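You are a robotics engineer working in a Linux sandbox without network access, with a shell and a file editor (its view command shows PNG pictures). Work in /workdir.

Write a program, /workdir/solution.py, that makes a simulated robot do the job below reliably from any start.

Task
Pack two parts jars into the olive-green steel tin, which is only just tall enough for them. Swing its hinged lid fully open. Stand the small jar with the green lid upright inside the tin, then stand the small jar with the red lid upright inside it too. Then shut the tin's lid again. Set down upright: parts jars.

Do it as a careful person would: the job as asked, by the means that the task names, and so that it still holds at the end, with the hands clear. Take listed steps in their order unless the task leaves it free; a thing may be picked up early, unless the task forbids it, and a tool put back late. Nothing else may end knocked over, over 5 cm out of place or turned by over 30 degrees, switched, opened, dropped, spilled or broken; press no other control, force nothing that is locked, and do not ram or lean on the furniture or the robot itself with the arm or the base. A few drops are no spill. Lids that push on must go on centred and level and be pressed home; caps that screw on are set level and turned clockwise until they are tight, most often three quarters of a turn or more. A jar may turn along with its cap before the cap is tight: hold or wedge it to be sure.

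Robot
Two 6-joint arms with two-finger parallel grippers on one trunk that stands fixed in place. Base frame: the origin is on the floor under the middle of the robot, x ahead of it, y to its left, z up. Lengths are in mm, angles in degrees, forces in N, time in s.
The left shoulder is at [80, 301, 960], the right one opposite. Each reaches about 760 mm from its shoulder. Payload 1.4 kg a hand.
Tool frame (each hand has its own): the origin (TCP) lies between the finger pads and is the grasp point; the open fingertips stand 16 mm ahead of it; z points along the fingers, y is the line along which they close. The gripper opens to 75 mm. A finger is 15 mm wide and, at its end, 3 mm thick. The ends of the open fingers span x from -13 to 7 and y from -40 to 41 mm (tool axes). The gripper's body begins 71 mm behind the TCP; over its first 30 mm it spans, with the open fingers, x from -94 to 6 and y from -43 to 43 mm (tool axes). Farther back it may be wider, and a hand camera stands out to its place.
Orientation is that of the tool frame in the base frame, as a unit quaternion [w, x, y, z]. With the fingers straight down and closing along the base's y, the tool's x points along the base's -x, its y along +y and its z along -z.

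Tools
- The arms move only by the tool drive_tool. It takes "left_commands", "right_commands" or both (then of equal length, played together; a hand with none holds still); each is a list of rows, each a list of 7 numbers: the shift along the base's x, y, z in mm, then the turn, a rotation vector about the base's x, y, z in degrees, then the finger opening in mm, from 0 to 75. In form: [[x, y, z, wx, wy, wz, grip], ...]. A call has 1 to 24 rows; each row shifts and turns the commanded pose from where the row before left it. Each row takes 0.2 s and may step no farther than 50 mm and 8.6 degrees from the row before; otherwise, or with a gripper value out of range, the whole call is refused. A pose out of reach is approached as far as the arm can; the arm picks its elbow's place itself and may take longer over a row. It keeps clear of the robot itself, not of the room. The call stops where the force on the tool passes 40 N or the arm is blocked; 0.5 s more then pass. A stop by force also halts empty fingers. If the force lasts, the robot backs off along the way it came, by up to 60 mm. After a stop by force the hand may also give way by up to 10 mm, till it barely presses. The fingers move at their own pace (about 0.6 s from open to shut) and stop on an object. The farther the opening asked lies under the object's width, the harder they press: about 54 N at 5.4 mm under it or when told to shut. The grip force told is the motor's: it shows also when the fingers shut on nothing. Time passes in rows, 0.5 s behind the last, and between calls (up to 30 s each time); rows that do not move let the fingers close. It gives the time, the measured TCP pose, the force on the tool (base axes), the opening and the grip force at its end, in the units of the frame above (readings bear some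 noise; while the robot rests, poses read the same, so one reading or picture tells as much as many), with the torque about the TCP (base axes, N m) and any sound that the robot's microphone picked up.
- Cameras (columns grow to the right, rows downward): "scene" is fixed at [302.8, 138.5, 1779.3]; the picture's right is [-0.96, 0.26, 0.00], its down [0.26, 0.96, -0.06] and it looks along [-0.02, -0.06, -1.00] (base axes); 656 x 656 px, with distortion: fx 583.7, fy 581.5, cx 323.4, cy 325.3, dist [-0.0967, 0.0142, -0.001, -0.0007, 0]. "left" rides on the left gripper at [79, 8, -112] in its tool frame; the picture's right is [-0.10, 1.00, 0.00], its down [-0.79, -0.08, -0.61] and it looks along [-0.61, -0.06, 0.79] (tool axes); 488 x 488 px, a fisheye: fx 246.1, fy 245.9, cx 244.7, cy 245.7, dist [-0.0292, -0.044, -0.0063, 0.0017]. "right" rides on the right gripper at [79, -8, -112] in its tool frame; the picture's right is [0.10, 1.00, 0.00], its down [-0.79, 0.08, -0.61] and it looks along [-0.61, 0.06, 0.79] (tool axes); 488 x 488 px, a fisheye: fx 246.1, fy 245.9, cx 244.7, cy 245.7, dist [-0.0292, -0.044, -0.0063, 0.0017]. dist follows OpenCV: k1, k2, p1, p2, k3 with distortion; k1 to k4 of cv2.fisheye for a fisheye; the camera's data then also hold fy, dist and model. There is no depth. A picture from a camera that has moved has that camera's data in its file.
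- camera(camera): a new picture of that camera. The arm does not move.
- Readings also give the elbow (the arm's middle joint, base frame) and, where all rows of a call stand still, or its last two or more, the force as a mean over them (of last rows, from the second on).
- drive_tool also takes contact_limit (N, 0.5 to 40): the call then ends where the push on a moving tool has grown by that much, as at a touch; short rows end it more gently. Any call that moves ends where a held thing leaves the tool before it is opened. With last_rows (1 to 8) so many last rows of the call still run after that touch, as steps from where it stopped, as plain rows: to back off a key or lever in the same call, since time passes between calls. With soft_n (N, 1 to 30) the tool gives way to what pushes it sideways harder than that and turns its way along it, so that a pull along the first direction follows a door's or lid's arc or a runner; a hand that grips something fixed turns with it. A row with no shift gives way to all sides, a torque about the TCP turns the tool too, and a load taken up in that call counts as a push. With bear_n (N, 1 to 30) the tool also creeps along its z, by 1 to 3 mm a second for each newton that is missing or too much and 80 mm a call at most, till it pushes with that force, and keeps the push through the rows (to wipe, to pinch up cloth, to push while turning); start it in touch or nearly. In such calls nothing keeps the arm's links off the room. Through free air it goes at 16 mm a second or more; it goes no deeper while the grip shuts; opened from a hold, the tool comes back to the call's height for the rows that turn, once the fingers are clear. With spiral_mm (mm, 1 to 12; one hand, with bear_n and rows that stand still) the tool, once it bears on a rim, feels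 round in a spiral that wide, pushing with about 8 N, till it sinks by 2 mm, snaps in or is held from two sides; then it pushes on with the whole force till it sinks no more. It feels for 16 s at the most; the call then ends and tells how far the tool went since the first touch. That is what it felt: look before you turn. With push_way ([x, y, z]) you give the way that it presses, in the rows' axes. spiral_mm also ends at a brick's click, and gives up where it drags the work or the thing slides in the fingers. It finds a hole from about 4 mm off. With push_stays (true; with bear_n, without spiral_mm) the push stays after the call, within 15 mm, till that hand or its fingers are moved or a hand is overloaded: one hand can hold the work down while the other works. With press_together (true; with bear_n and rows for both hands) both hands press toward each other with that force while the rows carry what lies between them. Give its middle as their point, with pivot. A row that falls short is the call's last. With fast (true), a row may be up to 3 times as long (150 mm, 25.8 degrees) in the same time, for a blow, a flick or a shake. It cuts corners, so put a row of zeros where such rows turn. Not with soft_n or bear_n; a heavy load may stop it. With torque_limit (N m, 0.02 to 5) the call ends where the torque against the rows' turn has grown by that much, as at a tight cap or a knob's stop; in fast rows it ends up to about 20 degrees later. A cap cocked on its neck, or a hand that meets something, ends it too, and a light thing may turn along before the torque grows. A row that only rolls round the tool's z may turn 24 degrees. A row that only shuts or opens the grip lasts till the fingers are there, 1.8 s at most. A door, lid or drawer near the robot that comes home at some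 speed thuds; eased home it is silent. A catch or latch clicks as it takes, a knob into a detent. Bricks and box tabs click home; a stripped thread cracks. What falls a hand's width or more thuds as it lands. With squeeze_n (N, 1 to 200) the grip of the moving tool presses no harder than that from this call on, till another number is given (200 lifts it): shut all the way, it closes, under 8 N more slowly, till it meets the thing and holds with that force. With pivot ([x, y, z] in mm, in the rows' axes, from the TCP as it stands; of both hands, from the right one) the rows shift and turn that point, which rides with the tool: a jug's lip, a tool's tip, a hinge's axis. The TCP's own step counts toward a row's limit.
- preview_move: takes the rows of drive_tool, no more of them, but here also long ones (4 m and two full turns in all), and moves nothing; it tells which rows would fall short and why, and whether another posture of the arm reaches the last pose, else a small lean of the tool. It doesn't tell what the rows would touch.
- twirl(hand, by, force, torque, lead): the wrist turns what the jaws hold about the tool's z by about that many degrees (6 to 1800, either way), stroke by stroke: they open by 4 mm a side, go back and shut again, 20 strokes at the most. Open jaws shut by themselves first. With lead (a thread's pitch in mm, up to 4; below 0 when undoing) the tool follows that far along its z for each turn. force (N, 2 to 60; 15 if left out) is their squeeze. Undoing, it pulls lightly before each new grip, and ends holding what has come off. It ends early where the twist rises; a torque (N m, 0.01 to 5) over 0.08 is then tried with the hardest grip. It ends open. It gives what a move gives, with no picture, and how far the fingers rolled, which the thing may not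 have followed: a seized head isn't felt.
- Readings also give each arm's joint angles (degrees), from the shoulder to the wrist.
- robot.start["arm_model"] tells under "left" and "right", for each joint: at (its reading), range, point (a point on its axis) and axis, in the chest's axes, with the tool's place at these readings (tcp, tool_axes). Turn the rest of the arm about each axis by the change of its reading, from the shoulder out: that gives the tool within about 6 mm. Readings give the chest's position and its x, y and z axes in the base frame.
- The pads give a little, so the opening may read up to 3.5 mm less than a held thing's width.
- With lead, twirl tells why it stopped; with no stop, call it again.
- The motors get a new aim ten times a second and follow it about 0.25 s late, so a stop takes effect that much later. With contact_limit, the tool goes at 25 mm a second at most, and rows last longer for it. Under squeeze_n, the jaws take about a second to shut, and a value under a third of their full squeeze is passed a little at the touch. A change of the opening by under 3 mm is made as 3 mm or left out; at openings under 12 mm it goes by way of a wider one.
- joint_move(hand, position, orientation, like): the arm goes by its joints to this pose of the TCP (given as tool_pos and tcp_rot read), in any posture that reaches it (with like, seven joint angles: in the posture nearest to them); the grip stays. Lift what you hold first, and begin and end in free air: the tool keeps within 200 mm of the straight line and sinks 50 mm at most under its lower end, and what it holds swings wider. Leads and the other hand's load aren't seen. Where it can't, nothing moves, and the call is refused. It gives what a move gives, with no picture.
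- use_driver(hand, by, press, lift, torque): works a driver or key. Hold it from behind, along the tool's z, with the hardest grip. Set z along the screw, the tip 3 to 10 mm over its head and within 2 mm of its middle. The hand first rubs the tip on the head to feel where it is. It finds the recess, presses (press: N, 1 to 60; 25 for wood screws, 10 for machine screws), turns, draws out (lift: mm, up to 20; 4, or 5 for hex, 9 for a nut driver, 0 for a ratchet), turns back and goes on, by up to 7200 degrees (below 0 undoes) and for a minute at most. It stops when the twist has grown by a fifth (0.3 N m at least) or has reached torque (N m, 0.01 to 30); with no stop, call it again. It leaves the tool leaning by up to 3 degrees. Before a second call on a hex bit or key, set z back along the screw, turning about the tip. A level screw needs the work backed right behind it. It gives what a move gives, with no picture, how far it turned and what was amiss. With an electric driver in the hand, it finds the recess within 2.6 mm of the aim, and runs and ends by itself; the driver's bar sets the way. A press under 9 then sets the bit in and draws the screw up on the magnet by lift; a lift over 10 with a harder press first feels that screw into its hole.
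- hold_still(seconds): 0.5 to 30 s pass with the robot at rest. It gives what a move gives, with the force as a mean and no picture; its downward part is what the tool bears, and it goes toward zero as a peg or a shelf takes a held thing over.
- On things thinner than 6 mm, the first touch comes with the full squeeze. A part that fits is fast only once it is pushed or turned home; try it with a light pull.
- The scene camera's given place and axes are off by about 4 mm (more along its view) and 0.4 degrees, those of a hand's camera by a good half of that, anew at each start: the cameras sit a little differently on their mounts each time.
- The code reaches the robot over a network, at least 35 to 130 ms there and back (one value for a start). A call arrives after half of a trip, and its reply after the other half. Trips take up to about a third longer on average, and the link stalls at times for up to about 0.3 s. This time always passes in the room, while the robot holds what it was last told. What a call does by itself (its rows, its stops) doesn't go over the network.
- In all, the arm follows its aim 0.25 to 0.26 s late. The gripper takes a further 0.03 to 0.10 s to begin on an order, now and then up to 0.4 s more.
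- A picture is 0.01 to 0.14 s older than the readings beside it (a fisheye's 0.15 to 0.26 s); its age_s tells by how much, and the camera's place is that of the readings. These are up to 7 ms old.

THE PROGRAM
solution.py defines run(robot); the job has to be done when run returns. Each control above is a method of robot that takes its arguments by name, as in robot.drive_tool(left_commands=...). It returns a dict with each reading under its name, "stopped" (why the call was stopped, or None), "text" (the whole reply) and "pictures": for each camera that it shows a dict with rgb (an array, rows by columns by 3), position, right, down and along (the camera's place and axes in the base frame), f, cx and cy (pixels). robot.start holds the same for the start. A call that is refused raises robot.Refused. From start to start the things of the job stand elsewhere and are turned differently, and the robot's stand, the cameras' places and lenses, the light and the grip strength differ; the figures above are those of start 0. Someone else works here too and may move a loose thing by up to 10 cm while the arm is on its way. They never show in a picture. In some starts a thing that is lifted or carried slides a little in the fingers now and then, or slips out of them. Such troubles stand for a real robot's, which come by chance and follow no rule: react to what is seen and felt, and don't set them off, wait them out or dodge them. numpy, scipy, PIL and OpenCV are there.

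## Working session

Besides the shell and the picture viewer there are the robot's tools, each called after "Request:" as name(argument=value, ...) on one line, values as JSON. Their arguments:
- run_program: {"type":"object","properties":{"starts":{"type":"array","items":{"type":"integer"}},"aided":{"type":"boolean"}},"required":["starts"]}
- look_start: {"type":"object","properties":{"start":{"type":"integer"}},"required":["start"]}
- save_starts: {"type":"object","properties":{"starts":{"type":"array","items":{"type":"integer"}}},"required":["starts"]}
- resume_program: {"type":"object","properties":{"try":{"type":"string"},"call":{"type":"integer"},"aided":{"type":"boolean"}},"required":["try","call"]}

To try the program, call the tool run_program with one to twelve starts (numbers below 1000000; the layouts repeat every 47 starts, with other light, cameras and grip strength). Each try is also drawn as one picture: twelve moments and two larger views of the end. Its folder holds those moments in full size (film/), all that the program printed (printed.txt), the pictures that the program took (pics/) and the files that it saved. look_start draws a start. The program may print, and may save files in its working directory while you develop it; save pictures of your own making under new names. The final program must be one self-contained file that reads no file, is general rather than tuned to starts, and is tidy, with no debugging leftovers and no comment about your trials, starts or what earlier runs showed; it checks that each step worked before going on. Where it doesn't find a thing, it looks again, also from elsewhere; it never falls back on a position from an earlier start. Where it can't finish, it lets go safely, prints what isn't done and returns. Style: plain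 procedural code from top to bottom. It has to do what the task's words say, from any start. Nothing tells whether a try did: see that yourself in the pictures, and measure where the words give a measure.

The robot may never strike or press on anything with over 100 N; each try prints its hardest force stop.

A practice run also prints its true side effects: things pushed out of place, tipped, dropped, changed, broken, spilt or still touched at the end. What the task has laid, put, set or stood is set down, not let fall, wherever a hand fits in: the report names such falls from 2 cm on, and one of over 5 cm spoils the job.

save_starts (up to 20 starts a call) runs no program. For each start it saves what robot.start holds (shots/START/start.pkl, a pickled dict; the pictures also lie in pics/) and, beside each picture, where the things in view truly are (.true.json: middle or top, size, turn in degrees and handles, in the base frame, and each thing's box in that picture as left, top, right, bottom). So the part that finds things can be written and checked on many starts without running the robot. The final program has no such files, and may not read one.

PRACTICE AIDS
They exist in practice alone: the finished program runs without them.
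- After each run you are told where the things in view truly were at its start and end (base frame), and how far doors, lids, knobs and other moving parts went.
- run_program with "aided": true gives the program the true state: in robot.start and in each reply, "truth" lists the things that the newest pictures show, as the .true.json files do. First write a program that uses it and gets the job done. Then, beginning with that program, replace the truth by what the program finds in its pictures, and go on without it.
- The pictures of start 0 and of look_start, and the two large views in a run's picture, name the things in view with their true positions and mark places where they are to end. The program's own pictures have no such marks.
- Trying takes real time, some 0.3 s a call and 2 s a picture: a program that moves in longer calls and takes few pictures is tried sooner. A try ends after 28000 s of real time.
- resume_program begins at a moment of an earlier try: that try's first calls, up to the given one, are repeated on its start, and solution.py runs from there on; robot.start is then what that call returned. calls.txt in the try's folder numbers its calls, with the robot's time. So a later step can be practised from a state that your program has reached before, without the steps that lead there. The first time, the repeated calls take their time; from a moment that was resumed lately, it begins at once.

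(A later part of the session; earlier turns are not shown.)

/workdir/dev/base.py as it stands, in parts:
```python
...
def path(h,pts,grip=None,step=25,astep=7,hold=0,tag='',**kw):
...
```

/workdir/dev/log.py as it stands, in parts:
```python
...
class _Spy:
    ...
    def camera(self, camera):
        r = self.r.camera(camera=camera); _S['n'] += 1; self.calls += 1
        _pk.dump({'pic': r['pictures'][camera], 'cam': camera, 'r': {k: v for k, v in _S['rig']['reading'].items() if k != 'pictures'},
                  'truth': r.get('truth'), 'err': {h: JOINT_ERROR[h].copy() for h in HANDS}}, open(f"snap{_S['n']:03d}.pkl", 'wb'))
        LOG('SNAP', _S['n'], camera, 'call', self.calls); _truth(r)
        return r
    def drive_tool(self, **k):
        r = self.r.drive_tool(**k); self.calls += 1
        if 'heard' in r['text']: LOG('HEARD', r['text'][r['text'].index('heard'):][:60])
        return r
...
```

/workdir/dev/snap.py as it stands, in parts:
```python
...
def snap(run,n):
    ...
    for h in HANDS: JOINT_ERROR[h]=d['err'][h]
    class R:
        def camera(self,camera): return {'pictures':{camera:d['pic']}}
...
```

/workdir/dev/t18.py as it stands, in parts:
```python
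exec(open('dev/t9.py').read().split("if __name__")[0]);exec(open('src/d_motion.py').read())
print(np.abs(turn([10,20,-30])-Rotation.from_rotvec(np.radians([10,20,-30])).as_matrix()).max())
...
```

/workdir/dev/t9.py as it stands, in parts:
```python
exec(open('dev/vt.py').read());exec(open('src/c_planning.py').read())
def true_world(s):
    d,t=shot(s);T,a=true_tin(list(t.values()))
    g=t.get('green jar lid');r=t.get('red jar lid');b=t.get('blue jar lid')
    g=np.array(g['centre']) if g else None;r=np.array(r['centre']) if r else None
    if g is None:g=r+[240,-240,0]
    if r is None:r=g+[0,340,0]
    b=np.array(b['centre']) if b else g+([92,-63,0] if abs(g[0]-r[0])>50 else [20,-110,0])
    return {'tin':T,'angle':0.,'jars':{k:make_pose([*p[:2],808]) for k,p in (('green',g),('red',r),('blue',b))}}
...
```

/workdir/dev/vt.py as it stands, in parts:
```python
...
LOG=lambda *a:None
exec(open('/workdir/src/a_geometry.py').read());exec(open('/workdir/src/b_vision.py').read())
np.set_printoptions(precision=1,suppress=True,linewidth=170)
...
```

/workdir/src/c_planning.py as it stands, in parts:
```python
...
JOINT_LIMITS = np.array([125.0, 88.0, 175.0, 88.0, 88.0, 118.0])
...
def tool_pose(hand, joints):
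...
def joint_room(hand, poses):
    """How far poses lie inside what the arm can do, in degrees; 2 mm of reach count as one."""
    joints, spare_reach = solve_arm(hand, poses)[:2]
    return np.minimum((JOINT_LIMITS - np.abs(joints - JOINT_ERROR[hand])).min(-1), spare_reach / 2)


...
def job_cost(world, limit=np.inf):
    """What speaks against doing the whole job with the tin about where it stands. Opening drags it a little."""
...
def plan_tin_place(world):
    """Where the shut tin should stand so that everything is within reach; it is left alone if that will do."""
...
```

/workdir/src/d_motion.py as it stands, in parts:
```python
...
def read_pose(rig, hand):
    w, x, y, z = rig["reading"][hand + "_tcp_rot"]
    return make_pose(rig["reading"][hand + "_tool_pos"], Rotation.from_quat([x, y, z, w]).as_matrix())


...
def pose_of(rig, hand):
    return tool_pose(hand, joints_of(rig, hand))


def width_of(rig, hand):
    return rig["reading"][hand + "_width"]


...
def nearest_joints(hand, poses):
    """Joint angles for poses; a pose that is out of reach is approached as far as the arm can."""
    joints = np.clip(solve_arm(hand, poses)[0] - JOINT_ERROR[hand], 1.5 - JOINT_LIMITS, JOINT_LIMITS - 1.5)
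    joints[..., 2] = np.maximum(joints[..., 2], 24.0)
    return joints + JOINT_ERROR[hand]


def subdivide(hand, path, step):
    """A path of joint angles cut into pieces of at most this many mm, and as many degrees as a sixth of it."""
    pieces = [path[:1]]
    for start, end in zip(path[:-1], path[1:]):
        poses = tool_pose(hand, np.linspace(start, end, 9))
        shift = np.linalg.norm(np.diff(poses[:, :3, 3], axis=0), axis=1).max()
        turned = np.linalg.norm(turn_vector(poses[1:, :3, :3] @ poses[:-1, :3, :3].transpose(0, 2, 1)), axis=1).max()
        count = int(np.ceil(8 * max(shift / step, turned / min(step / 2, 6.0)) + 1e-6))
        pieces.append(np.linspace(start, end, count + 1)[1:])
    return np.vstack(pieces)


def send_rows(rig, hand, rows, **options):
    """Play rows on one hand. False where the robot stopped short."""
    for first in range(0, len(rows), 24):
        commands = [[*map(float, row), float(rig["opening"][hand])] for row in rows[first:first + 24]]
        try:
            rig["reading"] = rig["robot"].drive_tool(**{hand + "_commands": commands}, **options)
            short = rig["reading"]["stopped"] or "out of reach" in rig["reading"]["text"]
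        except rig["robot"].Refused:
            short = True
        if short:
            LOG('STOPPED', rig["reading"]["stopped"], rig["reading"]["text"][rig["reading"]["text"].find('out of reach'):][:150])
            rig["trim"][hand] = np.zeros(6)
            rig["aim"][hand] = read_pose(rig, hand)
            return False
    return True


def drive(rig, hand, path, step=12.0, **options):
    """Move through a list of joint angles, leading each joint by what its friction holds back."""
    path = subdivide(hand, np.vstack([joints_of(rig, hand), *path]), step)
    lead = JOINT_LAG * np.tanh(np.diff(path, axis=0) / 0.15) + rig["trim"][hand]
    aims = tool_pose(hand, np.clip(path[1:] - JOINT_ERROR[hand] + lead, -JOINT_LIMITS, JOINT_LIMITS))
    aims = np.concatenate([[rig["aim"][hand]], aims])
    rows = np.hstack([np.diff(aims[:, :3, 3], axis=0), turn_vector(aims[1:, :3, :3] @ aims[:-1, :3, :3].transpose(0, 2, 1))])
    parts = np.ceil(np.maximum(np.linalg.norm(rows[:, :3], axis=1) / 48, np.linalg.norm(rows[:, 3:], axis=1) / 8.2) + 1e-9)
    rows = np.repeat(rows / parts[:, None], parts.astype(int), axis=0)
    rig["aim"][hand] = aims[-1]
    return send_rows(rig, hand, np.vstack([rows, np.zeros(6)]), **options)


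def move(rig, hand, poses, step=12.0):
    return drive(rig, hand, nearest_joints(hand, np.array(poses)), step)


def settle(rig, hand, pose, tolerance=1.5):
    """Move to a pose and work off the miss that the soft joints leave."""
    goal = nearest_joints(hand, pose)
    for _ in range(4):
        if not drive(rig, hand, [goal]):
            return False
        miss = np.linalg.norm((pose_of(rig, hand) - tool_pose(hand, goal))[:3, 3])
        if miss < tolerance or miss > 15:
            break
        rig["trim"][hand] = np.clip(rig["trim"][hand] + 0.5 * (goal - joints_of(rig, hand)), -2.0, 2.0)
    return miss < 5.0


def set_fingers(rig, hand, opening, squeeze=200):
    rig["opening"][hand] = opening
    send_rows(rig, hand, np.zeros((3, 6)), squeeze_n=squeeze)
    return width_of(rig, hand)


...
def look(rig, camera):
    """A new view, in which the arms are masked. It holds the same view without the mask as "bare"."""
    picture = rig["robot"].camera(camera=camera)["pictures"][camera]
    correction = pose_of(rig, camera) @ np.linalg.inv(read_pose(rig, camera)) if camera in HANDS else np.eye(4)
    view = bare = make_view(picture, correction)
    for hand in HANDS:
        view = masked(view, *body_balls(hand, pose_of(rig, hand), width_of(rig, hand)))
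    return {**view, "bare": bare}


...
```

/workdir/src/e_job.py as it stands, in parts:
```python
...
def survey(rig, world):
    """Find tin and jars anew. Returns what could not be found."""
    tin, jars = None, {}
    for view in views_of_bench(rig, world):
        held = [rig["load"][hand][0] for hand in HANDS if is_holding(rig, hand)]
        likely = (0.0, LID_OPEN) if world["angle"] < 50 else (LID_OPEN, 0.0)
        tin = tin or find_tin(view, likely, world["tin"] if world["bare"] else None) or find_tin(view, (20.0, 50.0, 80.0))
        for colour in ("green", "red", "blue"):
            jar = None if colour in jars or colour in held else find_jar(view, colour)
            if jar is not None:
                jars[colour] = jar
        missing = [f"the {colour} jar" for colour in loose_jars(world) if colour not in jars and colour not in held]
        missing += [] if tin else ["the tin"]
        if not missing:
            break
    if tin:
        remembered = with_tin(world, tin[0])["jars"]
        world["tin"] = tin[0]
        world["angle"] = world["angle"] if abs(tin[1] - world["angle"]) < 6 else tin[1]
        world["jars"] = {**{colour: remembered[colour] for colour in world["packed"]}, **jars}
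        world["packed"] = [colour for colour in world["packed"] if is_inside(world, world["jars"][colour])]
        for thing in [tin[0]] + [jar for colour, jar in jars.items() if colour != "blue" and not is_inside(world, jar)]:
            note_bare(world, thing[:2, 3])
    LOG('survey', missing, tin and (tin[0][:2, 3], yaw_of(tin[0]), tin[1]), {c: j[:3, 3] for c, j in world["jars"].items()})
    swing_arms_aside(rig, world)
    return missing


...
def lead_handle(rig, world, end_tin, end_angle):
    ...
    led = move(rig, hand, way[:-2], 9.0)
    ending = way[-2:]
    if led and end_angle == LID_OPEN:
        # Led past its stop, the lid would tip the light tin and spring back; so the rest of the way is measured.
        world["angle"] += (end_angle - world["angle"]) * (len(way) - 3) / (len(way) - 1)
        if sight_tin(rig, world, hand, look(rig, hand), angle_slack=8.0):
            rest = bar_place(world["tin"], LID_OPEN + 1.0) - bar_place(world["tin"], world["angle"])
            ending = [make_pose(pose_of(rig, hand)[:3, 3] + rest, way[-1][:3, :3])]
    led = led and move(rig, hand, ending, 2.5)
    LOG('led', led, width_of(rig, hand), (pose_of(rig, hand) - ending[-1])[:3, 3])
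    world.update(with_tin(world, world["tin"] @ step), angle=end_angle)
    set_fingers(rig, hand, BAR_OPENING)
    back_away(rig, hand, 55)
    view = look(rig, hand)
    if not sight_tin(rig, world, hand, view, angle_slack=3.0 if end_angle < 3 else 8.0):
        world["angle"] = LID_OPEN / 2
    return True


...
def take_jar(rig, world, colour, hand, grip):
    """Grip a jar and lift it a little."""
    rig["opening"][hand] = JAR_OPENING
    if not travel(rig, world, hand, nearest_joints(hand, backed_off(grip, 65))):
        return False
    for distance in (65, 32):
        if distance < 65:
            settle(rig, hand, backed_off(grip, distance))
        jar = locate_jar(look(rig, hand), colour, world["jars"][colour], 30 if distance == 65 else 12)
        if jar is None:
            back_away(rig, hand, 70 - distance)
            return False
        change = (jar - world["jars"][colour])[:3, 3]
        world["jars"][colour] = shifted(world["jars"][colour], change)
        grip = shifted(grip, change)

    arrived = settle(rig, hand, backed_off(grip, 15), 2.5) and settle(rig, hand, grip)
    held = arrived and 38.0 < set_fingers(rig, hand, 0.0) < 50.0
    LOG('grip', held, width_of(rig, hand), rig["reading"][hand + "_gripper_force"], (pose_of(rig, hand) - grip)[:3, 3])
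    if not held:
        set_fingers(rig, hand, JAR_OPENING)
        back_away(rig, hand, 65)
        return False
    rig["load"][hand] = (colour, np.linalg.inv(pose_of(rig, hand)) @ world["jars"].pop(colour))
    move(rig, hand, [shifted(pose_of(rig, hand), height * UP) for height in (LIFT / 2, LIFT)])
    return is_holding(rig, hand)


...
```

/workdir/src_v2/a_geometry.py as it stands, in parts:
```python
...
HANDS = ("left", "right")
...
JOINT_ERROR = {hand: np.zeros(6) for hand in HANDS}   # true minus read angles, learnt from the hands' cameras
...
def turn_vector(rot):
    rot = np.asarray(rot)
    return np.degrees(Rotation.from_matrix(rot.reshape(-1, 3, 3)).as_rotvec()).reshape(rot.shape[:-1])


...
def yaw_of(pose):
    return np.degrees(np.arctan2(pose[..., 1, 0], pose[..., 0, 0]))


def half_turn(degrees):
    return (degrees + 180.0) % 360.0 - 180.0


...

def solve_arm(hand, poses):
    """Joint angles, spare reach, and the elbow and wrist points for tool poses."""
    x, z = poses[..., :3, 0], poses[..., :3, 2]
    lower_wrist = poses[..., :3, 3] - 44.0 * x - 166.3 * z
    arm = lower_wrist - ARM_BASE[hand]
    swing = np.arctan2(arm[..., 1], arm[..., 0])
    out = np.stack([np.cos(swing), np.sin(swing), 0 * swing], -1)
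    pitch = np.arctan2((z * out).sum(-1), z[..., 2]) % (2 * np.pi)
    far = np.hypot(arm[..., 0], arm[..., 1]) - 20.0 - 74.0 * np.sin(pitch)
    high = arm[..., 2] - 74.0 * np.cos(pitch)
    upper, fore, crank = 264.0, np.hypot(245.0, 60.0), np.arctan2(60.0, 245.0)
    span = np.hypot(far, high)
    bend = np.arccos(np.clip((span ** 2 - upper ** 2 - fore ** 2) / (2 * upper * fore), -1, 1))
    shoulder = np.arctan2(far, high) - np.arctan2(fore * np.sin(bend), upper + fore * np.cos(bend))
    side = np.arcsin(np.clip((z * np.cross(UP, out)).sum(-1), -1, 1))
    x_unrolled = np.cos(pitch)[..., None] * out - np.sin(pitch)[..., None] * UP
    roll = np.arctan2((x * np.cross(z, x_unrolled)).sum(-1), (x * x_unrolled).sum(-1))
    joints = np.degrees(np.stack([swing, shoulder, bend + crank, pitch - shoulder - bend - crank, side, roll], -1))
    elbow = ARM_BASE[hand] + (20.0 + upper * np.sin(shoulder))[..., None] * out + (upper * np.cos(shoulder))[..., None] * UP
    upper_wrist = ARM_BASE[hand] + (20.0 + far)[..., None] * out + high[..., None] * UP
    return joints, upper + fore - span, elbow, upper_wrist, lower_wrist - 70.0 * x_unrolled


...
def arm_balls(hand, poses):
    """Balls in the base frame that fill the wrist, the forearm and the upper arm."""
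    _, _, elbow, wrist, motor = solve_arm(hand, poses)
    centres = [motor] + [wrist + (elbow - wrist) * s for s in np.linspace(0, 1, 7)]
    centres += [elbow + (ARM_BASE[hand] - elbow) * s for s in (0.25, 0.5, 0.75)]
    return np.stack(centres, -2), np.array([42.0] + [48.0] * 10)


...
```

Request:
resume_program(try="012_start27", call=85)

```text
start 27: the program crashed; ended at 180 s after 1 calls; force stops 0; side effects: screw jar2 is still touched; screw jar2/cap is still touched; picture: runs/017_start27/film.png
truly, at the start (base frame, mm): battery tin lid middle [604.0, -146.0, 814.0], turned to -0.0 degrees (shut 0.0, open 100.0); M5 parts jar middle [656.0, -288.0, 777.0], turned -45.0 degrees; M3 parts jar middle [416.0, -48.0, 777.0], turned -45.0 degrees; red jar lid middle [416.0, -48.0, 802.0], turned -45.0 degrees; parts dish middle [448.0, 238.0, 762.0], turned -45.0 degrees; circuit board middle [385.0, 286.0, 756.0], turned -53.0 degrees; radio throttle stick middle [536.0, 191.0, 811.0], turned to -25.0 degrees (shut -25.0, open 25.0); steel battery tin middle [603.0, -152.0, 781.0], turned 169.0 degrees; circuit board middle [332.0, 339.0, 756.0], turned -39.0 degrees; radio yaw gimbal middle [544.0, 199.0, 788.0], turned to 0.0 degrees (shut -25.0, open 25.0); radio power button middle [574.0, 164.0, 792.0], slid to -0.0 (shut 0.0, open 2.0); green jar lid middle [656.0, -288.0, 802.0], turned -45.0 degrees; radio controller middle [579.0, 169.0, 774.0], turned -45.0 degrees; radio pitch stick middle [610.0, 134.0, 814.0], turned to -0.0 degrees (shut -25.0, open 25.0); radio roll gimbal middle [610.0, 134.0, 788.0], turned to 0.0 degrees (shut -25.0, open 25.0)
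truly, at the end (base frame, mm): battery tin lid middle [568.0, -203.0, 875.0], turned to 99.9 degrees (shut 0.0, open 100.0); M5 parts jar middle [541.0, -124.0, 779.0], turned -110.0 degrees; M3 parts jar middle [593.0, -141.0, 843.0], turned -4.0 degrees; red jar lid middle [595.0, -141.0, 868.0], turned -4.0 degrees; green jar lid middle [541.0, -124.0, 804.0], turned -110.0 degrees; steel battery tin middle [584.0, -137.0, 781.0], turned 166.0 degrees; yellow battery middle [704.0, -74.0, 768.0], turned -45.0 degrees; battery checker middle [647.0, 11.0, 766.0], turned 45.0 degrees; yellow battery black lead middle [774.0, -147.0, 758.0]; yellow battery red lead middle [779.0, -141.0, 762.0]; charge lead plug middle [706.0, 18.0, 754.0], turned -135.0 degrees; blue battery middle [767.0, -11.0, 766.0], turned -45.0 degrees; soldering iron middle [348.0, 518.0, 790.0], turned 45.0 degrees; charge lead middle [685.0, 75.0, 753.0]; yellow battery plug middle [831.0, -196.0, 754.0], turned -135.0 degrees; charge lead socket middle [739.0, 56.0, 754.0], turned 45.0 degrees
truly, parts that move: battery tin lid turns from 0 (shut) to 100 (open) degrees: -0 at the start, -0 to 99.9 on the way, 99.9 at the end; radio throttle stick turns from -25 (shut) to 25 (open) degrees: -25 at the start, -25 to -25 on the way, -25 at the end; radio yaw gimbal turns from -25 (shut) to 25 (open) degrees: 0 at the start, 0 to 0 on the way, 0 at the end; radio power button slides from 0 (shut) to 2 (open) mm: -0 at the start, -0 to -0 on the way, -0 at the end; radio pitch stick turns from -25 (shut) to 25 (open) degrees: -0 at the start, -0 to -0 on the way, -0 at the end; radio roll gimbal turns from -25 (shut) to 25 (open) degrees: 0 at the start, 0 to 0 on the way, 0 at the end; soldering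 station switch turns from -20 (shut) to 20 (open) degrees: -20 at the start, -20 to -20 on the way, -20 at the end; brass wool slides from 0 (shut) to 7 (open) mm: -0 at the start, -0 to -0 on the way, -0 at the end
180.0 [613.0, -143.9, 863.9] [-15.2, -4.7, -2.6] [18.6, 65.8, 0.0, 31.3, 58.2, 105.1, 21.0]
Traceback (most recent call last):
  File "solution.py", line 6, in run
    r=robot.camera(camera='right');show(r)
                                   ~~~~^^^
  File "solution.py", line 3, in show
    def show(r): print(round(r['t'],2),r['right_tool_pos'],r['right_force'],r['right_joint angles'])
                             ~^^^^^
KeyError: 't'
```

```bash
cd /workdir; cat > solution.py <<'E'
import pickle
def run(robot):
    def show(r):
        t=robot.camera(camera='right')['truth'];t=t.get('things',t) if isinstance(t,dict) else t
        j=[x['centre'] for x in t if x['name']=='red jar lid'][0]
        p=r['right_tool_pos']
        print(round(r['t'],1),p,[round(a-b) for a,b in zip(j,p)],r['right_force'],r['right_moment'],r['right_joint angles'])
    show(robot.start)
    Z=[0]*7
    def go(x,z,n=2): show(robot.drive_tool(right_commands=[[x/n,0,z/n,0,0,0,0]]*n+[Z]))
    go(0,0);go(0,10);go(0,10);go(0,-10);go(0,-10);go(-10,0);go(-10,0);go(-10,0);go(10,0);go(10,0);go(10,0);go(0,40);go(0,-40);go(-5,0);go(-5,0)
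E
```

```text
(no output)
```

Request:
resume_program(try="012_start27", call=85, aided=true)

```text
start 27: the program ran to its end; ended at 200 s after 31 calls; force stops 0; side effects: screw jar2 is still touched; screw jar2/cap is still touched; picture: runs/018_start27/film.png
truly, at the start (base frame, mm): battery tin lid middle [604.0, -146.0, 814.0], turned to -0.0 degrees (shut 0.0, open 100.0); M5 parts jar middle [656.0, -288.0, 777.0], turned -45.0 degrees; M3 parts jar middle [416.0, -48.0, 777.0], turned -45.0 degrees; red jar lid middle [416.0, -48.0, 802.0], turned -45.0 degrees; parts dish middle [448.0, 238.0, 762.0], turned -45.0 degrees; circuit board middle [385.0, 286.0, 756.0], turned -53.0 degrees; radio throttle stick middle [536.0, 191.0, 811.0], turned to -25.0 degrees (shut -25.0, open 25.0); steel battery tin middle [603.0, -152.0, 781.0], turned 169.0 degrees; circuit board middle [332.0, 339.0, 756.0], turned -39.0 degrees; radio yaw gimbal middle [544.0, 199.0, 788.0], turned to 0.0 degrees (shut -25.0, open 25.0); radio power button middle [574.0, 164.0, 792.0], slid to -0.0 (shut 0.0, open 2.0); green jar lid middle [656.0, -288.0, 802.0], turned -45.0 degrees; radio controller middle [579.0, 169.0, 774.0], turned -45.0 degrees; radio pitch stick middle [610.0, 134.0, 814.0], turned to -0.0 degrees (shut -25.0, open 25.0); radio roll gimbal middle [610.0, 134.0, 788.0], turned to 0.0 degrees (shut -25.0, open 25.0)
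truly, at the end (base frame, mm): battery tin lid middle [568.0, -203.0, 875.0], turned to 100.0 degrees (shut 0.0, open 100.0); M5 parts jar middle [537.0, -121.0, 779.0], turned -109.0 degrees; M3 parts jar middle [597.0, -142.0, 827.0], turned -4.0 degrees; red jar lid middle [599.0, -141.0, 852.0], turned -4.0 degrees; green jar lid middle [537.0, -121.0, 804.0], turned -109.0 degrees; steel battery tin middle [584.0, -137.0, 781.0], turned 166.0 degrees; yellow battery middle [704.0, -74.0, 768.0], turned -45.0 degrees; battery checker middle [647.0, 11.0, 766.0], turned 45.0 degrees; yellow battery black lead middle [774.0, -147.0, 758.0]; yellow battery red lead middle [779.0, -141.0, 762.0]; charge lead plug middle [706.0, 18.0, 754.0], turned -135.0 degrees; blue battery middle [767.0, -11.0, 766.0], turned -45.0 degrees; soldering iron middle [348.0, 518.0, 790.0], turned 45.0 degrees; charge lead middle [685.0, 75.0, 753.0]; yellow battery plug middle [831.0, -196.0, 754.0], turned -135.0 degrees; charge lead socket middle [739.0, 56.0, 754.0], turned 45.0 degrees
truly, parts that move: battery tin lid turns from 0 (shut) to 100 (open) degrees: -0 at the start, -0 to 100 on the way, 100 at the end; radio throttle stick turns from -25 (shut) to 25 (open) degrees: -25 at the start, -25 to -25 on the way, -25 at the end; radio yaw gimbal turns from -25 (shut) to 25 (open) degrees: 0 at the start, 0 to 0 on the way, 0 at the end; radio power button slides from 0 (shut) to 2 (open) mm: -0 at the start, -0 to -0 on the way, -0 at the end; radio pitch stick turns from -25 (shut) to 25 (open) degrees: -0 at the start, -0 to -0 on the way, -0 at the end; radio roll gimbal turns from -25 (shut) to 25 (open) degrees: 0 at the start, 0 to 0 on the way, 0 at the end
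180.0 [613.0, -143.9, 863.9] [-20, 3, 2] [-15.2, -4.7, -2.6] [0.0, -0.08, -0.02] [18.6, 65.8, 0.0, 31.3, 58.2, 105.1, 21.0]
181.3 [614.8, -143.5, 866.6] [-13, 6, 12] [-12.2, -3.6, -2.5] [0.04, -0.1, -0.06] [18.5, 65.9, 0.0, 30.6, 58.3, 105.1, 21.0]
182.7 [613.9, -144.6, 866.6] [-16, 5, 8] [8.0, 3.7, 0.9] [-0.02, 0.09, -0.03] [18.5, 68.5, 0.0, 25.2, 62.1, 105.0, 20.9]
184.0 [606.3, -147.2, 858.7] [0, 9, 39] [5.1, 1.7, -2.2] [-0.05, 0.07, -0.03] [18.4, 72.8, 0.0, 17.6, 68.2, 105.0, 20.9]
185.3 [616.6, -144.1, 877.0] [-31, -1, -3] [-11.9, -3.9, -1.9] [-0.01, -0.15, -0.05] [18.4, 67.0, 0.0, 26.0, 61.3, 105.0, 20.9]
186.6 [613.9, -145.1, 859.3] [-26, 0, -6] [-13.1, -4.1, -2.0] [-0.02, -0.04, -0.03] [18.4, 66.3, 0.0, 31.3, 57.9, 105.1, 20.9]
187.9 [605.4, -146.2, 861.2] [-29, -3, -15] [-12.7, -4.8, -3.2] [0.05, -0.11, 0.0] [18.6, 60.1, 0.0, 43.1, 51.5, 105.1, 20.9]
189.2 [587.3, -151.1, 842.2] [-5, 4, 11] [-5.7, -1.6, -2.7] [0.0, -0.04, 0.03] [18.7, 58.3, 0.0, 49.9, 49.8, 105.1, 21.0]
190.5 [584.5, -147.8, 853.2] [-2, 6, 14] [12.7, 4.1, -0.1] [-0.04, 0.08, 0.03] [19.1, 55.2, 0.0, 53.7, 47.6, 105.1, 21.4]
191.8 [593.8, -145.9, 863.6] [-4, 7, 14] [-7.5, -2.1, -1.0] [-0.01, -0.03, 0.02] [19.0, 56.4, 0.0, 49.4, 49.4, 105.1, 21.4]
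193.1 [604.3, -144.0, 866.0] [-5, 8, 14] [-0.5, -0.4, 1.2] [-0.03, -0.02, -0.05] [18.8, 60.3, 0.0, 41.5, 53.1, 105.1, 21.2]
194.4 [611.5, -146.0, 855.7] [4, 11, 30] [11.4, 4.5, 2.1] [-0.08, 0.08, -0.05] [18.4, 67.4, 0.0, 29.7, 59.3, 105.0, 20.9]
195.5 [607.8, -147.6, 864.0] [11, 14, 42] [4.9, 2.3, -2.8] [-0.06, 0.11, -0.01] [18.4, 72.6, 0.0, 16.9, 68.4, 105.0, 20.8]
196.8 [616.9, -144.1, 854.5] [-16, 4, 24] [-16.6, -5.3, -1.4] [0.0, -0.15, -0.03] [18.4, 62.8, 0.0, 39.7, 50.8, 105.0, 20.9]
198.1 [606.2, -147.3, 840.5] [-18, 2, 0] [-15.8, -5.3, -2.2] [-0.02, -0.1, -0.03] [18.5, 61.9, 0.0, 44.0, 49.6, 105.0, 20.9]
199.4 [602.2, -147.8, 838.1] [-3, 7, 14] [0.8, 0.3, -1.1] [0.04, -0.03, -0.03] [18.5, 60.9, 0.0, 46.4, 48.5, 105.0, 20.9]
```

```bash
cd /workdir; cat > solution.py <<'E'
def run(robot):
    def show(r): print(round(r['t'],1),r['right_tool_pos'],r['right_force'][0],r['right_joint angles'][3],end=' | ')
    show(robot.start)
    Z=[0]*7
    for i in range(8): show(robot.drive_tool(right_commands=[Z]))
    print('\nhold')
    for i in range(6): show(robot.hold_still(seconds=0.5))
    print('\nslow up')
    show(robot.drive_tool(right_commands=[[0,0,2,0,0,0,0]]*5+[Z]))
    for i in range(4): show(robot.drive_tool(right_commands=[Z]))
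    print('\nback')
    show(robot.drive_tool(right_commands=[[-3,0,0,0,0,0,0]]*10+[Z]))
    for i in range(4): show(robot.drive_tool(right_commands=[Z]))
    print('\nfast')
    show(robot.drive_tool(right_commands=[[-10,0,28,0,0,0,0]]*3+[[10,0,-28,0,0,0,0]]*3+[Z]))
    for i in range(4): show(robot.drive_tool(right_commands=[Z]))
E
```

```text
(no output)
```

Request:
resume_program(try="012_start27", call=85)

```text
start 27: the program ran to its end; ended at 209 s after 29 calls; force stops 0; side effects: screw jar2 is still touched; screw jar2/cap is still touched; picture: runs/019_start27/film.png
truly, at the start (base frame, mm): battery tin lid middle [604.0, -146.0, 814.0], turned to -0.0 degrees (shut 0.0, open 100.0); M5 parts jar middle [656.0, -288.0, 777.0], turned -45.0 degrees; M3 parts jar middle [416.0, -48.0, 777.0], turned -45.0 degrees; red jar lid middle [416.0, -48.0, 802.0], turned -45.0 degrees; parts dish middle [448.0, 238.0, 762.0], turned -45.0 degrees; circuit board middle [385.0, 286.0, 756.0], turned -53.0 degrees; radio throttle stick middle [536.0, 191.0, 811.0], turned to -25.0 degrees (shut -25.0, open 25.0); steel battery tin middle [603.0, -152.0, 781.0], turned 169.0 degrees; circuit board middle [332.0, 339.0, 756.0], turned -39.0 degrees; radio yaw gimbal middle [544.0, 199.0, 788.0], turned to 0.0 degrees (shut -25.0, open 25.0); radio power button middle [574.0, 164.0, 792.0], slid to -0.0 (shut 0.0, open 2.0); green jar lid middle [656.0, -288.0, 802.0], turned -45.0 degrees; radio controller middle [579.0, 169.0, 774.0], turned -45.0 degrees; radio pitch stick middle [610.0, 134.0, 814.0], turned to -0.0 degrees (shut -25.0, open 25.0); radio roll gimbal middle [610.0, 134.0, 788.0], turned to 0.0 degrees (shut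 -25.0, open 25.0)
truly, at the end (base frame, mm): battery tin lid middle [568.0, -204.0, 875.0], turned to 100.0 degrees (shut 0.0, open 100.0); M5 parts jar middle [535.0, -126.0, 779.0], turned -113.0 degrees; M3 parts jar middle [579.0, -138.0, 866.0], turned -4.0 degrees; red jar lid middle [580.0, -137.0, 892.0], turned -4.0 degrees; green jar lid middle [535.0, -126.0, 804.0], turned -113.0 degrees; steel battery tin middle [584.0, -137.0, 781.0], turned 166.0 degrees; yellow battery middle [704.0, -74.0, 768.0], turned -45.0 degrees; battery checker middle [647.0, 11.0, 766.0], turned 45.0 degrees; yellow battery black lead middle [774.0, -147.0, 758.0]; yellow battery red lead middle [779.0, -141.0, 762.0]; charge lead plug middle [706.0, 18.0, 754.0], turned -135.0 degrees; soldering iron middle [348.0, 518.0, 790.0], turned 45.0 degrees; blue battery middle [767.0, -11.0, 766.0], turned -45.0 degrees; charge lead middle [685.0, 75.0, 753.0]; iron stand middle [339.0, 509.0, 775.0], turned -45.0 degrees; radio pitch stick middle [610.0, 134.0, 814.0], turned to -0.0 degrees (shut -25.0, open 25.0)
truly, parts that move: battery tin lid turns from 0 (shut) to 100 (open) degrees: -0 at the start, -0 to 100 on the way, 100 at the end; radio throttle stick turns from -25 (shut) to 25 (open) degrees: -25 at the start, -25 to -25 on the way, -25 at the end; radio yaw gimbal turns from -25 (shut) to 25 (open) degrees: 0 at the start, 0 to 0 on the way, 0 at the end; radio power button slides from 0 (shut) to 2 (open) mm: -0 at the start, -0 to -0 on the way, -0 at the end; radio pitch stick turns from -25 (shut) to 25 (open) degrees: -0 at the start, -0 to -0 on the way, -0 at the end; radio roll gimbal turns from -25 (shut) to 25 (open) degrees: 0 at the start,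 0 to 0 on the way, 0 at the end
180.0 [613.0, -143.9, 863.9] -15.2 31.3 | 180.8 [614.7, -143.3, 866.5] -12.2 30.6 | 181.6 [614.7, -143.3, 866.6] -11.9 30.6 | 182.4 [614.8, -143.3, 866.6] -11.8 30.6 | 183.2 [614.8, -143.3, 866.6] -12.0 30.6 | 184.1 [614.9, -143.3, 866.6] -11.5 30.5 | 184.9 [614.9, -143.4, 866.6] -12.1 30.5 | 185.7 [615.0, -143.4, 866.6] -11.8 30.5 | 186.5 [615.0, -143.4, 866.7] -11.4 30.5 | 
hold
187.6 [615.0, -143.4, 866.7] -10.2 30.5 | 188.7 [615.1, -143.4, 866.7] -10.5 30.4 | 189.7 [615.1, -143.5, 866.7] -11.3 30.4 | 190.8 [615.2, -143.5, 866.7] -11.1 30.4 | 191.9 [615.2, -143.5, 866.7] -9.5 30.4 | 193.0 [615.3, -143.7, 866.7] -10.0 30.4 | 
slow up
194.8 [612.3, -144.9, 860.3] 10.2 23.0 | 195.6 [610.7, -145.6, 857.1] 9.8 23.6 | 196.4 [610.7, -145.7, 857.1] 9.6 23.6 | 197.2 [610.7, -145.7, 857.2] 7.8 23.6 | 198.1 [610.7, -145.7, 857.2] 7.6 23.7 | 
back
200.9 [609.8, -142.7, 896.2] -6.9 52.3 | 201.8 [584.7, -150.3, 873.5] -14.0 53.8 | 202.6 [586.4, -149.8, 876.3] -12.1 53.3 | 203.4 [586.6, -149.7, 876.5] -12.2 53.3 | 204.2 [586.6, -149.6, 876.5] -11.8 53.2 | 
fast
206.2 [583.3, -145.7, 877.5] 1.3 52.8 | 207.0 [583.3, -145.8, 877.4] 1.7 52.9 | 207.8 [583.3, -145.8, 877.3] 1.1 52.9 | 208.7 [583.3, -145.9, 877.2] 1.0 52.9 | 209.4 [583.2, -145.9, 877.1] 1.5 52.9 |
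```

```bash
cd /workdir; cat > solution.py <<'E'
def run(robot):
    Z=[0]*7
    def go(rows,name):
        r=robot.drive_tool(right_commands=rows)
        print(name,round(r['t'],1),r['right_tool_pos'],r['right_force'][0],r['right_joint angles'][1:5],'OOR' if 'reach' in r['text'] else '')
        out=[]
        for i in range(7):
            t=robot.camera(camera='right')['truth'];t=t.get('things',t) if isinstance(t,dict) else t
            j=[x['centre'] for x in t if x['name']=='red jar lid'][0];out.append(f'{j[0]+4:.0f},{j[2]-14:.0f}')
        r=robot.drive_tool(right_commands=[Z]);print('   ',' '.join(out),'|',round(r['t'],1),r['right_tool_pos'],r['right_force'][0],r['right_joint angles'][1:5])
    go([Z],'rest')
    go([[-3,0,0,0,0,0,0]]*10,'back')
    go([[-3,0,0,0,0,0,0]]*10,'back')
    go([[3,0,0,0,0,0,0]]*10,'forth')
    go([[-10,0,25,0,0,0,0]]*4,'up')
    go([[10,0,-25,0,0,0,0]]*4,'down')
    go([[3,0,0,0,0,0,0]]*10,'forth')
E
```

```text
(no output)
```

Request:
resume_program(try="012_start27", call=85, aided=true)

```text
start 27: the program ran to its end; ended at 205 s after 63 calls; force stops 0; side effects: screw jar2 is still touched; screw jar2/cap is still touched; picture: runs/020_start27/film.png
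truly, at the start (base frame, mm): battery tin lid middle [604.0, -146.0, 814.0], turned to -0.0 degrees (shut 0.0, open 100.0); M5 parts jar middle [656.0, -288.0, 777.0], turned -45.0 degrees; M3 parts jar middle [416.0, -48.0, 777.0], turned -45.0 degrees; red jar lid middle [416.0, -48.0, 802.0], turned -45.0 degrees; parts dish middle [448.0, 238.0, 762.0], turned -45.0 degrees; circuit board middle [385.0, 286.0, 756.0], turned -53.0 degrees; radio throttle stick middle [536.0, 191.0, 811.0], turned to -25.0 degrees (shut -25.0, open 25.0); steel battery tin middle [603.0, -152.0, 781.0], turned 169.0 degrees; circuit board middle [332.0, 339.0, 756.0], turned -39.0 degrees; radio yaw gimbal middle [544.0, 199.0, 788.0], turned to 0.0 degrees (shut -25.0, open 25.0); radio power button middle [574.0, 164.0, 792.0], slid to -0.0 (shut 0.0, open 2.0); green jar lid middle [656.0, -288.0, 802.0], turned -45.0 degrees; radio controller middle [579.0, 169.0, 774.0], turned -45.0 degrees; radio pitch stick middle [610.0, 134.0, 814.0], turned to -0.0 degrees (shut -25.0, open 25.0); radio roll gimbal middle [610.0, 134.0, 788.0], turned to 0.0 degrees (shut -25.0, open 25.0)
truly, at the end (base frame, mm): battery tin lid middle [567.0, -203.0, 875.0], turned to 100.0 degrees (shut 0.0, open 100.0); M5 parts jar middle [534.0, -126.0, 779.0], turned -115.0 degrees; M3 parts jar middle [601.0, -139.0, 844.0], turned -4.0 degrees; red jar lid middle [603.0, -139.0, 870.0], turned -4.0 degrees; green jar lid middle [534.0, -126.0, 804.0], turned -115.0 degrees; steel battery tin middle [583.0, -137.0, 781.0], turned 166.0 degrees; yellow battery middle [704.0, -74.0, 768.0], turned -45.0 degrees; battery checker middle [647.0, 11.0, 766.0], turned 45.0 degrees; yellow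 battery black lead middle [774.0, -147.0, 758.0]; yellow battery red lead middle [779.0, -141.0, 762.0]; charge lead plug middle [706.0, 18.0, 754.0], turned -135.0 degrees; blue battery middle [767.0, -11.0, 766.0], turned -45.0 degrees; soldering iron middle [348.0, 518.0, 790.0], turned 45.0 degrees; charge lead middle [685.0, 75.0, 753.0]; yellow battery plug middle [831.0, -196.0, 754.0], turned -135.0 degrees; charge lead socket middle [739.0, 56.0, 754.0], turned 45.0 degrees
truly, parts that move: battery tin lid turns from 0 (shut) to 100 (open) degrees: -0 at the start, -0 to 100 on the way, 100 at the end; radio throttle stick turns from -25 (shut) to 25 (open) degrees: -25 at the start, -25 to -25 on the way, -25 at the end; radio yaw gimbal turns from -25 (shut) to 25 (open) degrees: 0 at the start, 0 to 0 on the way, 0 at the end; radio power button slides from 0 (shut) to 2 (open) mm: -0 at the start, -0 to -0 on the way, -0 at the end; radio pitch stick turns from -25 (shut) to 25 (open) degrees: -0 at the start, -0 to -0 on the way, -0 at the end; radio roll gimbal turns from -25 (shut) to 25 (open) degrees: 0 at the start, 0 to 0 on the way, 0 at the end
rest 180.8 [614.7, -143.3, 866.5] -12.2 [65.9, 0.0, 30.6, 58.3] 
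    606,865 606,865 606,865 606,865 606,865 606,865 606,865 | 182.4 [614.8, -143.3, 866.6] -12.1 [65.9, 0.0, 30.6, 58.3]
back 185.0 [587.4, -150.8, 849.5] 5.7 [55.0, 0.0, 55.0, 45.8] 
    579,837 579,837 579,839 582,842 584,845 584,846 584,846 | 186.5 [582.4, -152.4, 845.8] -3.3 [55.0, 0.0, 55.5, 46.5]
back 189.1 [553.3, -148.3, 853.7] 7.3 [46.9, 0.0, 68.5, 41.7] 
    556,854 556,854 556,854 556,854 556,854 556,854 556,854 | 190.6 [553.2, -148.3, 853.6] 7.0 [46.9, 0.0, 68.5, 41.7]
forth 193.2 [583.6, -143.2, 863.7] -11.8 [53.5, 0.0, 54.7, 47.2] 
    584,865 584,865 584,865 584,865 584,865 584,865 584,865 | 194.7 [583.8, -143.3, 864.0] -6.4 [53.4, 0.0, 54.7, 47.2]
up 196.2 [542.9, -146.9, 948.9] -1.7 [43.3, 0.0, 53.0, 61.0] 
    545,949 546,949 546,949 546,949 546,949 546,949 546,949 | 197.7 [543.0, -146.8, 949.0] -0.6 [43.3, 0.0, 53.0, 61.0]
down 199.1 [582.4, -146.8, 867.2] -0.8 [52.8, 0.0, 55.1, 47.5] 
    584,868 584,868 584,868 584,868 584,868 584,868 584,868 | 200.8 [582.4, -146.9, 866.8] -1.9 [52.9, 0.0, 55.1, 47.6]
forth 203.5 [613.0, -144.6, 858.2] 11.4 [67.0, 0.0, 30.0, 58.8] 
    616,870 615,868 613,865 611,862 609,859 607,856 607,856 | 205.0 [612.5, -144.7, 857.1] 7.1 [67.0, 0.0, 30.1, 58.8]
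```

```bash
cd /workdir
python3 - <<'E'
p='src/a_geometry.py';s=open(p).read()
s=s.replace('''def solve_arm(hand, poses):
    """Joint angles, spare reach, and the elbow and wrist points for tool poses."""''','''def solve_arm(hand, poses, least_bend=0.0):
    """Joint angles, and the elbow and wrist points, for tool poses. Toward a pose too far away the arm just points."""''')
s=s.replace('''    span = np.hypot(far, high)
    bend = np.arccos(np.clip((span ** 2 - upper ** 2 - fore ** 2) / (2 * upper * fore), -1, 1))
''','''    bend = np.arccos(np.clip((far ** 2 + high ** 2 - upper ** 2 - fore ** 2) / (2 * upper * fore), -1, np.cos(np.radians(least_bend))))
''')
s=s.replace("return joints, upper + fore - span, elbow,","return joints, elbow,")
s=s.replace("_, _, elbow, wrist, motor = solve_arm","_, elbow, wrist, motor = solve_arm")
open(p,'w').write(s)
p='src/c_planning.py';s=open(p).read()
s=s.replace('''    """How far poses lie inside what the arm can do, in degrees; 2 mm of reach count as one."""
    joints, spare_reach = solve_arm(hand, poses)[:2]
    return np.minimum((JOINT_LIMITS - np.abs(joints - JOINT_ERROR[hand])).min(-1), spare_reach / 2)''','''    """How far poses lie inside what the arm can do, in degrees."""
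    joints = solve_arm(hand, poses)[0] - JOINT_ERROR[hand]
    return np.minimum((JOINT_LIMITS - np.abs(joints)).min(-1), joints[..., 2] - LEAST_ELBOW)''')
s=s.replace('''CHEST = ''','''LEAST_ELBOW = 39.0          # stretched farther than this, the soft arm sways
CHEST = ''',1)
open(p,'w').write(s)
p='src/d_motion.py';s=open(p).read()
s=s.replace('''    joints = np.clip(solve_arm(hand, poses)[0] - JOINT_ERROR[hand], 1.5 - JOINT_LIMITS, JOINT_LIMITS - 1.5)
    joints[..., 2] = np.maximum(joints[..., 2], 24.0)
    return joints + JOINT_ERROR[hand]''','''    joints = solve_arm(hand, poses, LEAST_ELBOW - 17.0)[0] - JOINT_ERROR[hand]
    return np.clip(joints, 1.5 - JOINT_LIMITS, JOINT_LIMITS - 1.5) + JOINT_ERROR[hand]''')
a=s.index('def subdivide');b=s.index('def send_rows')
s=s[:a]+'''def subdivide(hand, path, step):
    """A path of joint angles cut into pieces of about this many mm, which get shorter toward both ends."""
    fine = np.vstack([path[:1]] + [np.linspace(start, end, 9)[1:] for start, end in zip(path[:-1], path[1:])])
    poses = tool_pose(hand, fine)
    shift = np.linalg.norm(np.diff(poses[:, :3, 3], axis=0), axis=1) / step
    turned = np.linalg.norm(turn_vector(poses[1:, :3, :3] @ poses[:-1, :3, :3].transpose(0, 2, 1)), axis=1) / min(step / 2, 6.0)
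    swung = np.abs(np.diff(fine[:, :3], axis=0) * [1, 1, 0.6]).max(1) / (step / 7)
    progress = np.append(0, np.cumsum(np.maximum.reduce([shift, turned, swung]) + 1e-6))
    speeds = np.convolve(np.ones(int(np.ceil(progress[-1]))), np.ones(3 if progress[-1] > 0.5 else 1))
    marks = np.append(0, np.cumsum(speeds)) / speeds.sum() * progress[-1]
    return np.stack([np.interp(marks, progress, angles) for angles in fine.T], 1)


'''+s[b:]
s=s.replace('''def drive(rig, hand, path, step=12.0, **options):''','''def come_to_rest(rig, hand):
    for _ in range(4):
        before = read_pose(rig, hand)
        send_rows(rig, hand, np.zeros((1, 6)))
        if np.linalg.norm((read_pose(rig, hand) - before)[:3, 3]) < 1.0:
            break


def drive(rig, hand, path, step=12.0):''')
s=s.replace("np.vstack([rows, np.zeros(6)]), **options)","np.vstack([rows, np.zeros(6)]))")
s=s.replace('''        if not drive(rig, hand, [goal]):
            return False
        miss = ''','''        if not drive(rig, hand, [goal]):
            return False
        if np.linalg.norm((pose_of(rig, hand) - tool_pose(hand, goal))[:3, 3]) > 4.0:
            come_to_rest(rig, hand)
        miss = ''')
s=s.replace('''    picture = rig["robot"].camera(''','''    if camera in HANDS:
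        come_to_rest(rig, camera)
    picture = rig["robot"].camera(''')
open(p,'w').write(s)
p='src/e_job.py';s=open(p).read()
s=s.replace('''    held = arrived and 38.0 < set_fingers(rig, hand, 0.0) < 50.0
''','''    if arrived:
        # The fingers close slowly and lightly at first, so as not to jolt the parts in the jar.
        for opening, squeeze in ((58.0, 200), (0.0, 4), (0.0, 18)):
            set_fingers(rig, hand, opening, squeeze)
    held = arrived and 38.0 < width_of(rig, hand) < 50.0
''')
s=s.replace('''    led = led and move(rig, hand, ending, 2.5)
''','''    led = led and move(rig, hand, ending, 2.5)
    if led and end_angle == 0.0:
        settle(rig, hand, ending[-1], 3.0)
''')
s=s.replace('''world["angle"] = world["angle"] if abs(tin[1] - world["angle"]) < 6 else tin[1]''','''world["angle"] = (world["angle"] + tin[1]) / 2 if abs(tin[1] - world["angle"]) < 6 else tin[1]''')
open(p,'w').write(s)
E
sed -i 's/^    class R:/    class R:\n        Refused=KeyError\n        def drive_tool(self,**k): return d["r"]/; s/rig={.robot.:R(),.reading.:d\[.r.\]}/rig={"robot":R(),"reading":d["r"],"opening":{h:0 for h in HANDS},"trim":{},"aim":{}}/' dev/snap.py; sed -i '1a def LOG(*a): pass\nDEV_FIND=False' dev/snap.py; sh dev/build.sh
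export OMP_NUM_THREADS=1 OPENBLAS_NUM_THREADS=1; cat > dev/t28.py <<'E'
exec(open('dev/t9.py').read().split("if __name__")[0])
def LOG(*a):
    global last;last=a
for s in range(int(sys.argv[1]),40,2):
    w=true_world(s);w['packed']=[];w['bare']=[];t0=time.time();c=job_cost(w)
    T=plan_tin_place(w);print(s,f'{c:.1f}' if T is w['tin'] else f"{c:.1f} -> {last[1]:.1f} {(T-w['tin'])[:2,3].round()} {round(half_turn(yaw_of(T)-yaw_of(w['tin'])))} {time.time()-t0:.0f}s",flush=True)
E
(python3 dev/t28.py 0 > /tmp/a0 & python3 dev/t28.py 1 > /tmp/a1; wait); sort -n /tmp/a0 /tmp/a1 | tr '\n' '|'
```

```text
0 2.0|1 inf -> 4.2 [-14. -14.] 30 33s|2 9.4 -> 4.6 [-40.   0.] 0 55s|3 1.3|4 1.6|5 inf -> 3.9 [-14.  14.] 15 17s|6 9.3 -> 4.0 [20.  0.] -15 47s|7 inf -> 4.6 [-20.   0.] -30 25s|8 1.1|9 0.9|10 2.6|11 0.9|12 1.6|13 1.0|14 1.0|15 1.5|16 7.5 -> 4.5 [ 0. 40.] -30 64s|17 1.5|18 1.2|19 0.8|20 1.6|21 6.9 -> 3.5 [-14.  14.] 0 10s|22 1.4|23 1.2|24 0.9|25 9.4 -> 4.7 [-40.   0.] 15 35s|26 1.0|27 7.1 -> 4.0 [-28.  28.] 0 24s|28 5.1 -> 3.7 [-14.  14.] -15 11s|29 2.0|30 0.8|31 1.8|32 3.1|33 0.8|34 inf -> 4.8 [-20.   0.] -45 50s|35 inf -> 3.9 [-14.  14.] -15 10s|36 1.5|37 1.7|38 0.8|39 1.4|
```

```bash
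cd /workdir; cat > dev/pick.py <<'E'
import sys,random
print([47*random.randint(3,21000)+int(l) for l in sys.argv[1:]])
E
python3 dev/pick.py 2 27 28 21 39 1 20 22
```

```text
[165489, 25548, 879445, 262469, 888997, 170329, 725465, 295464]
```

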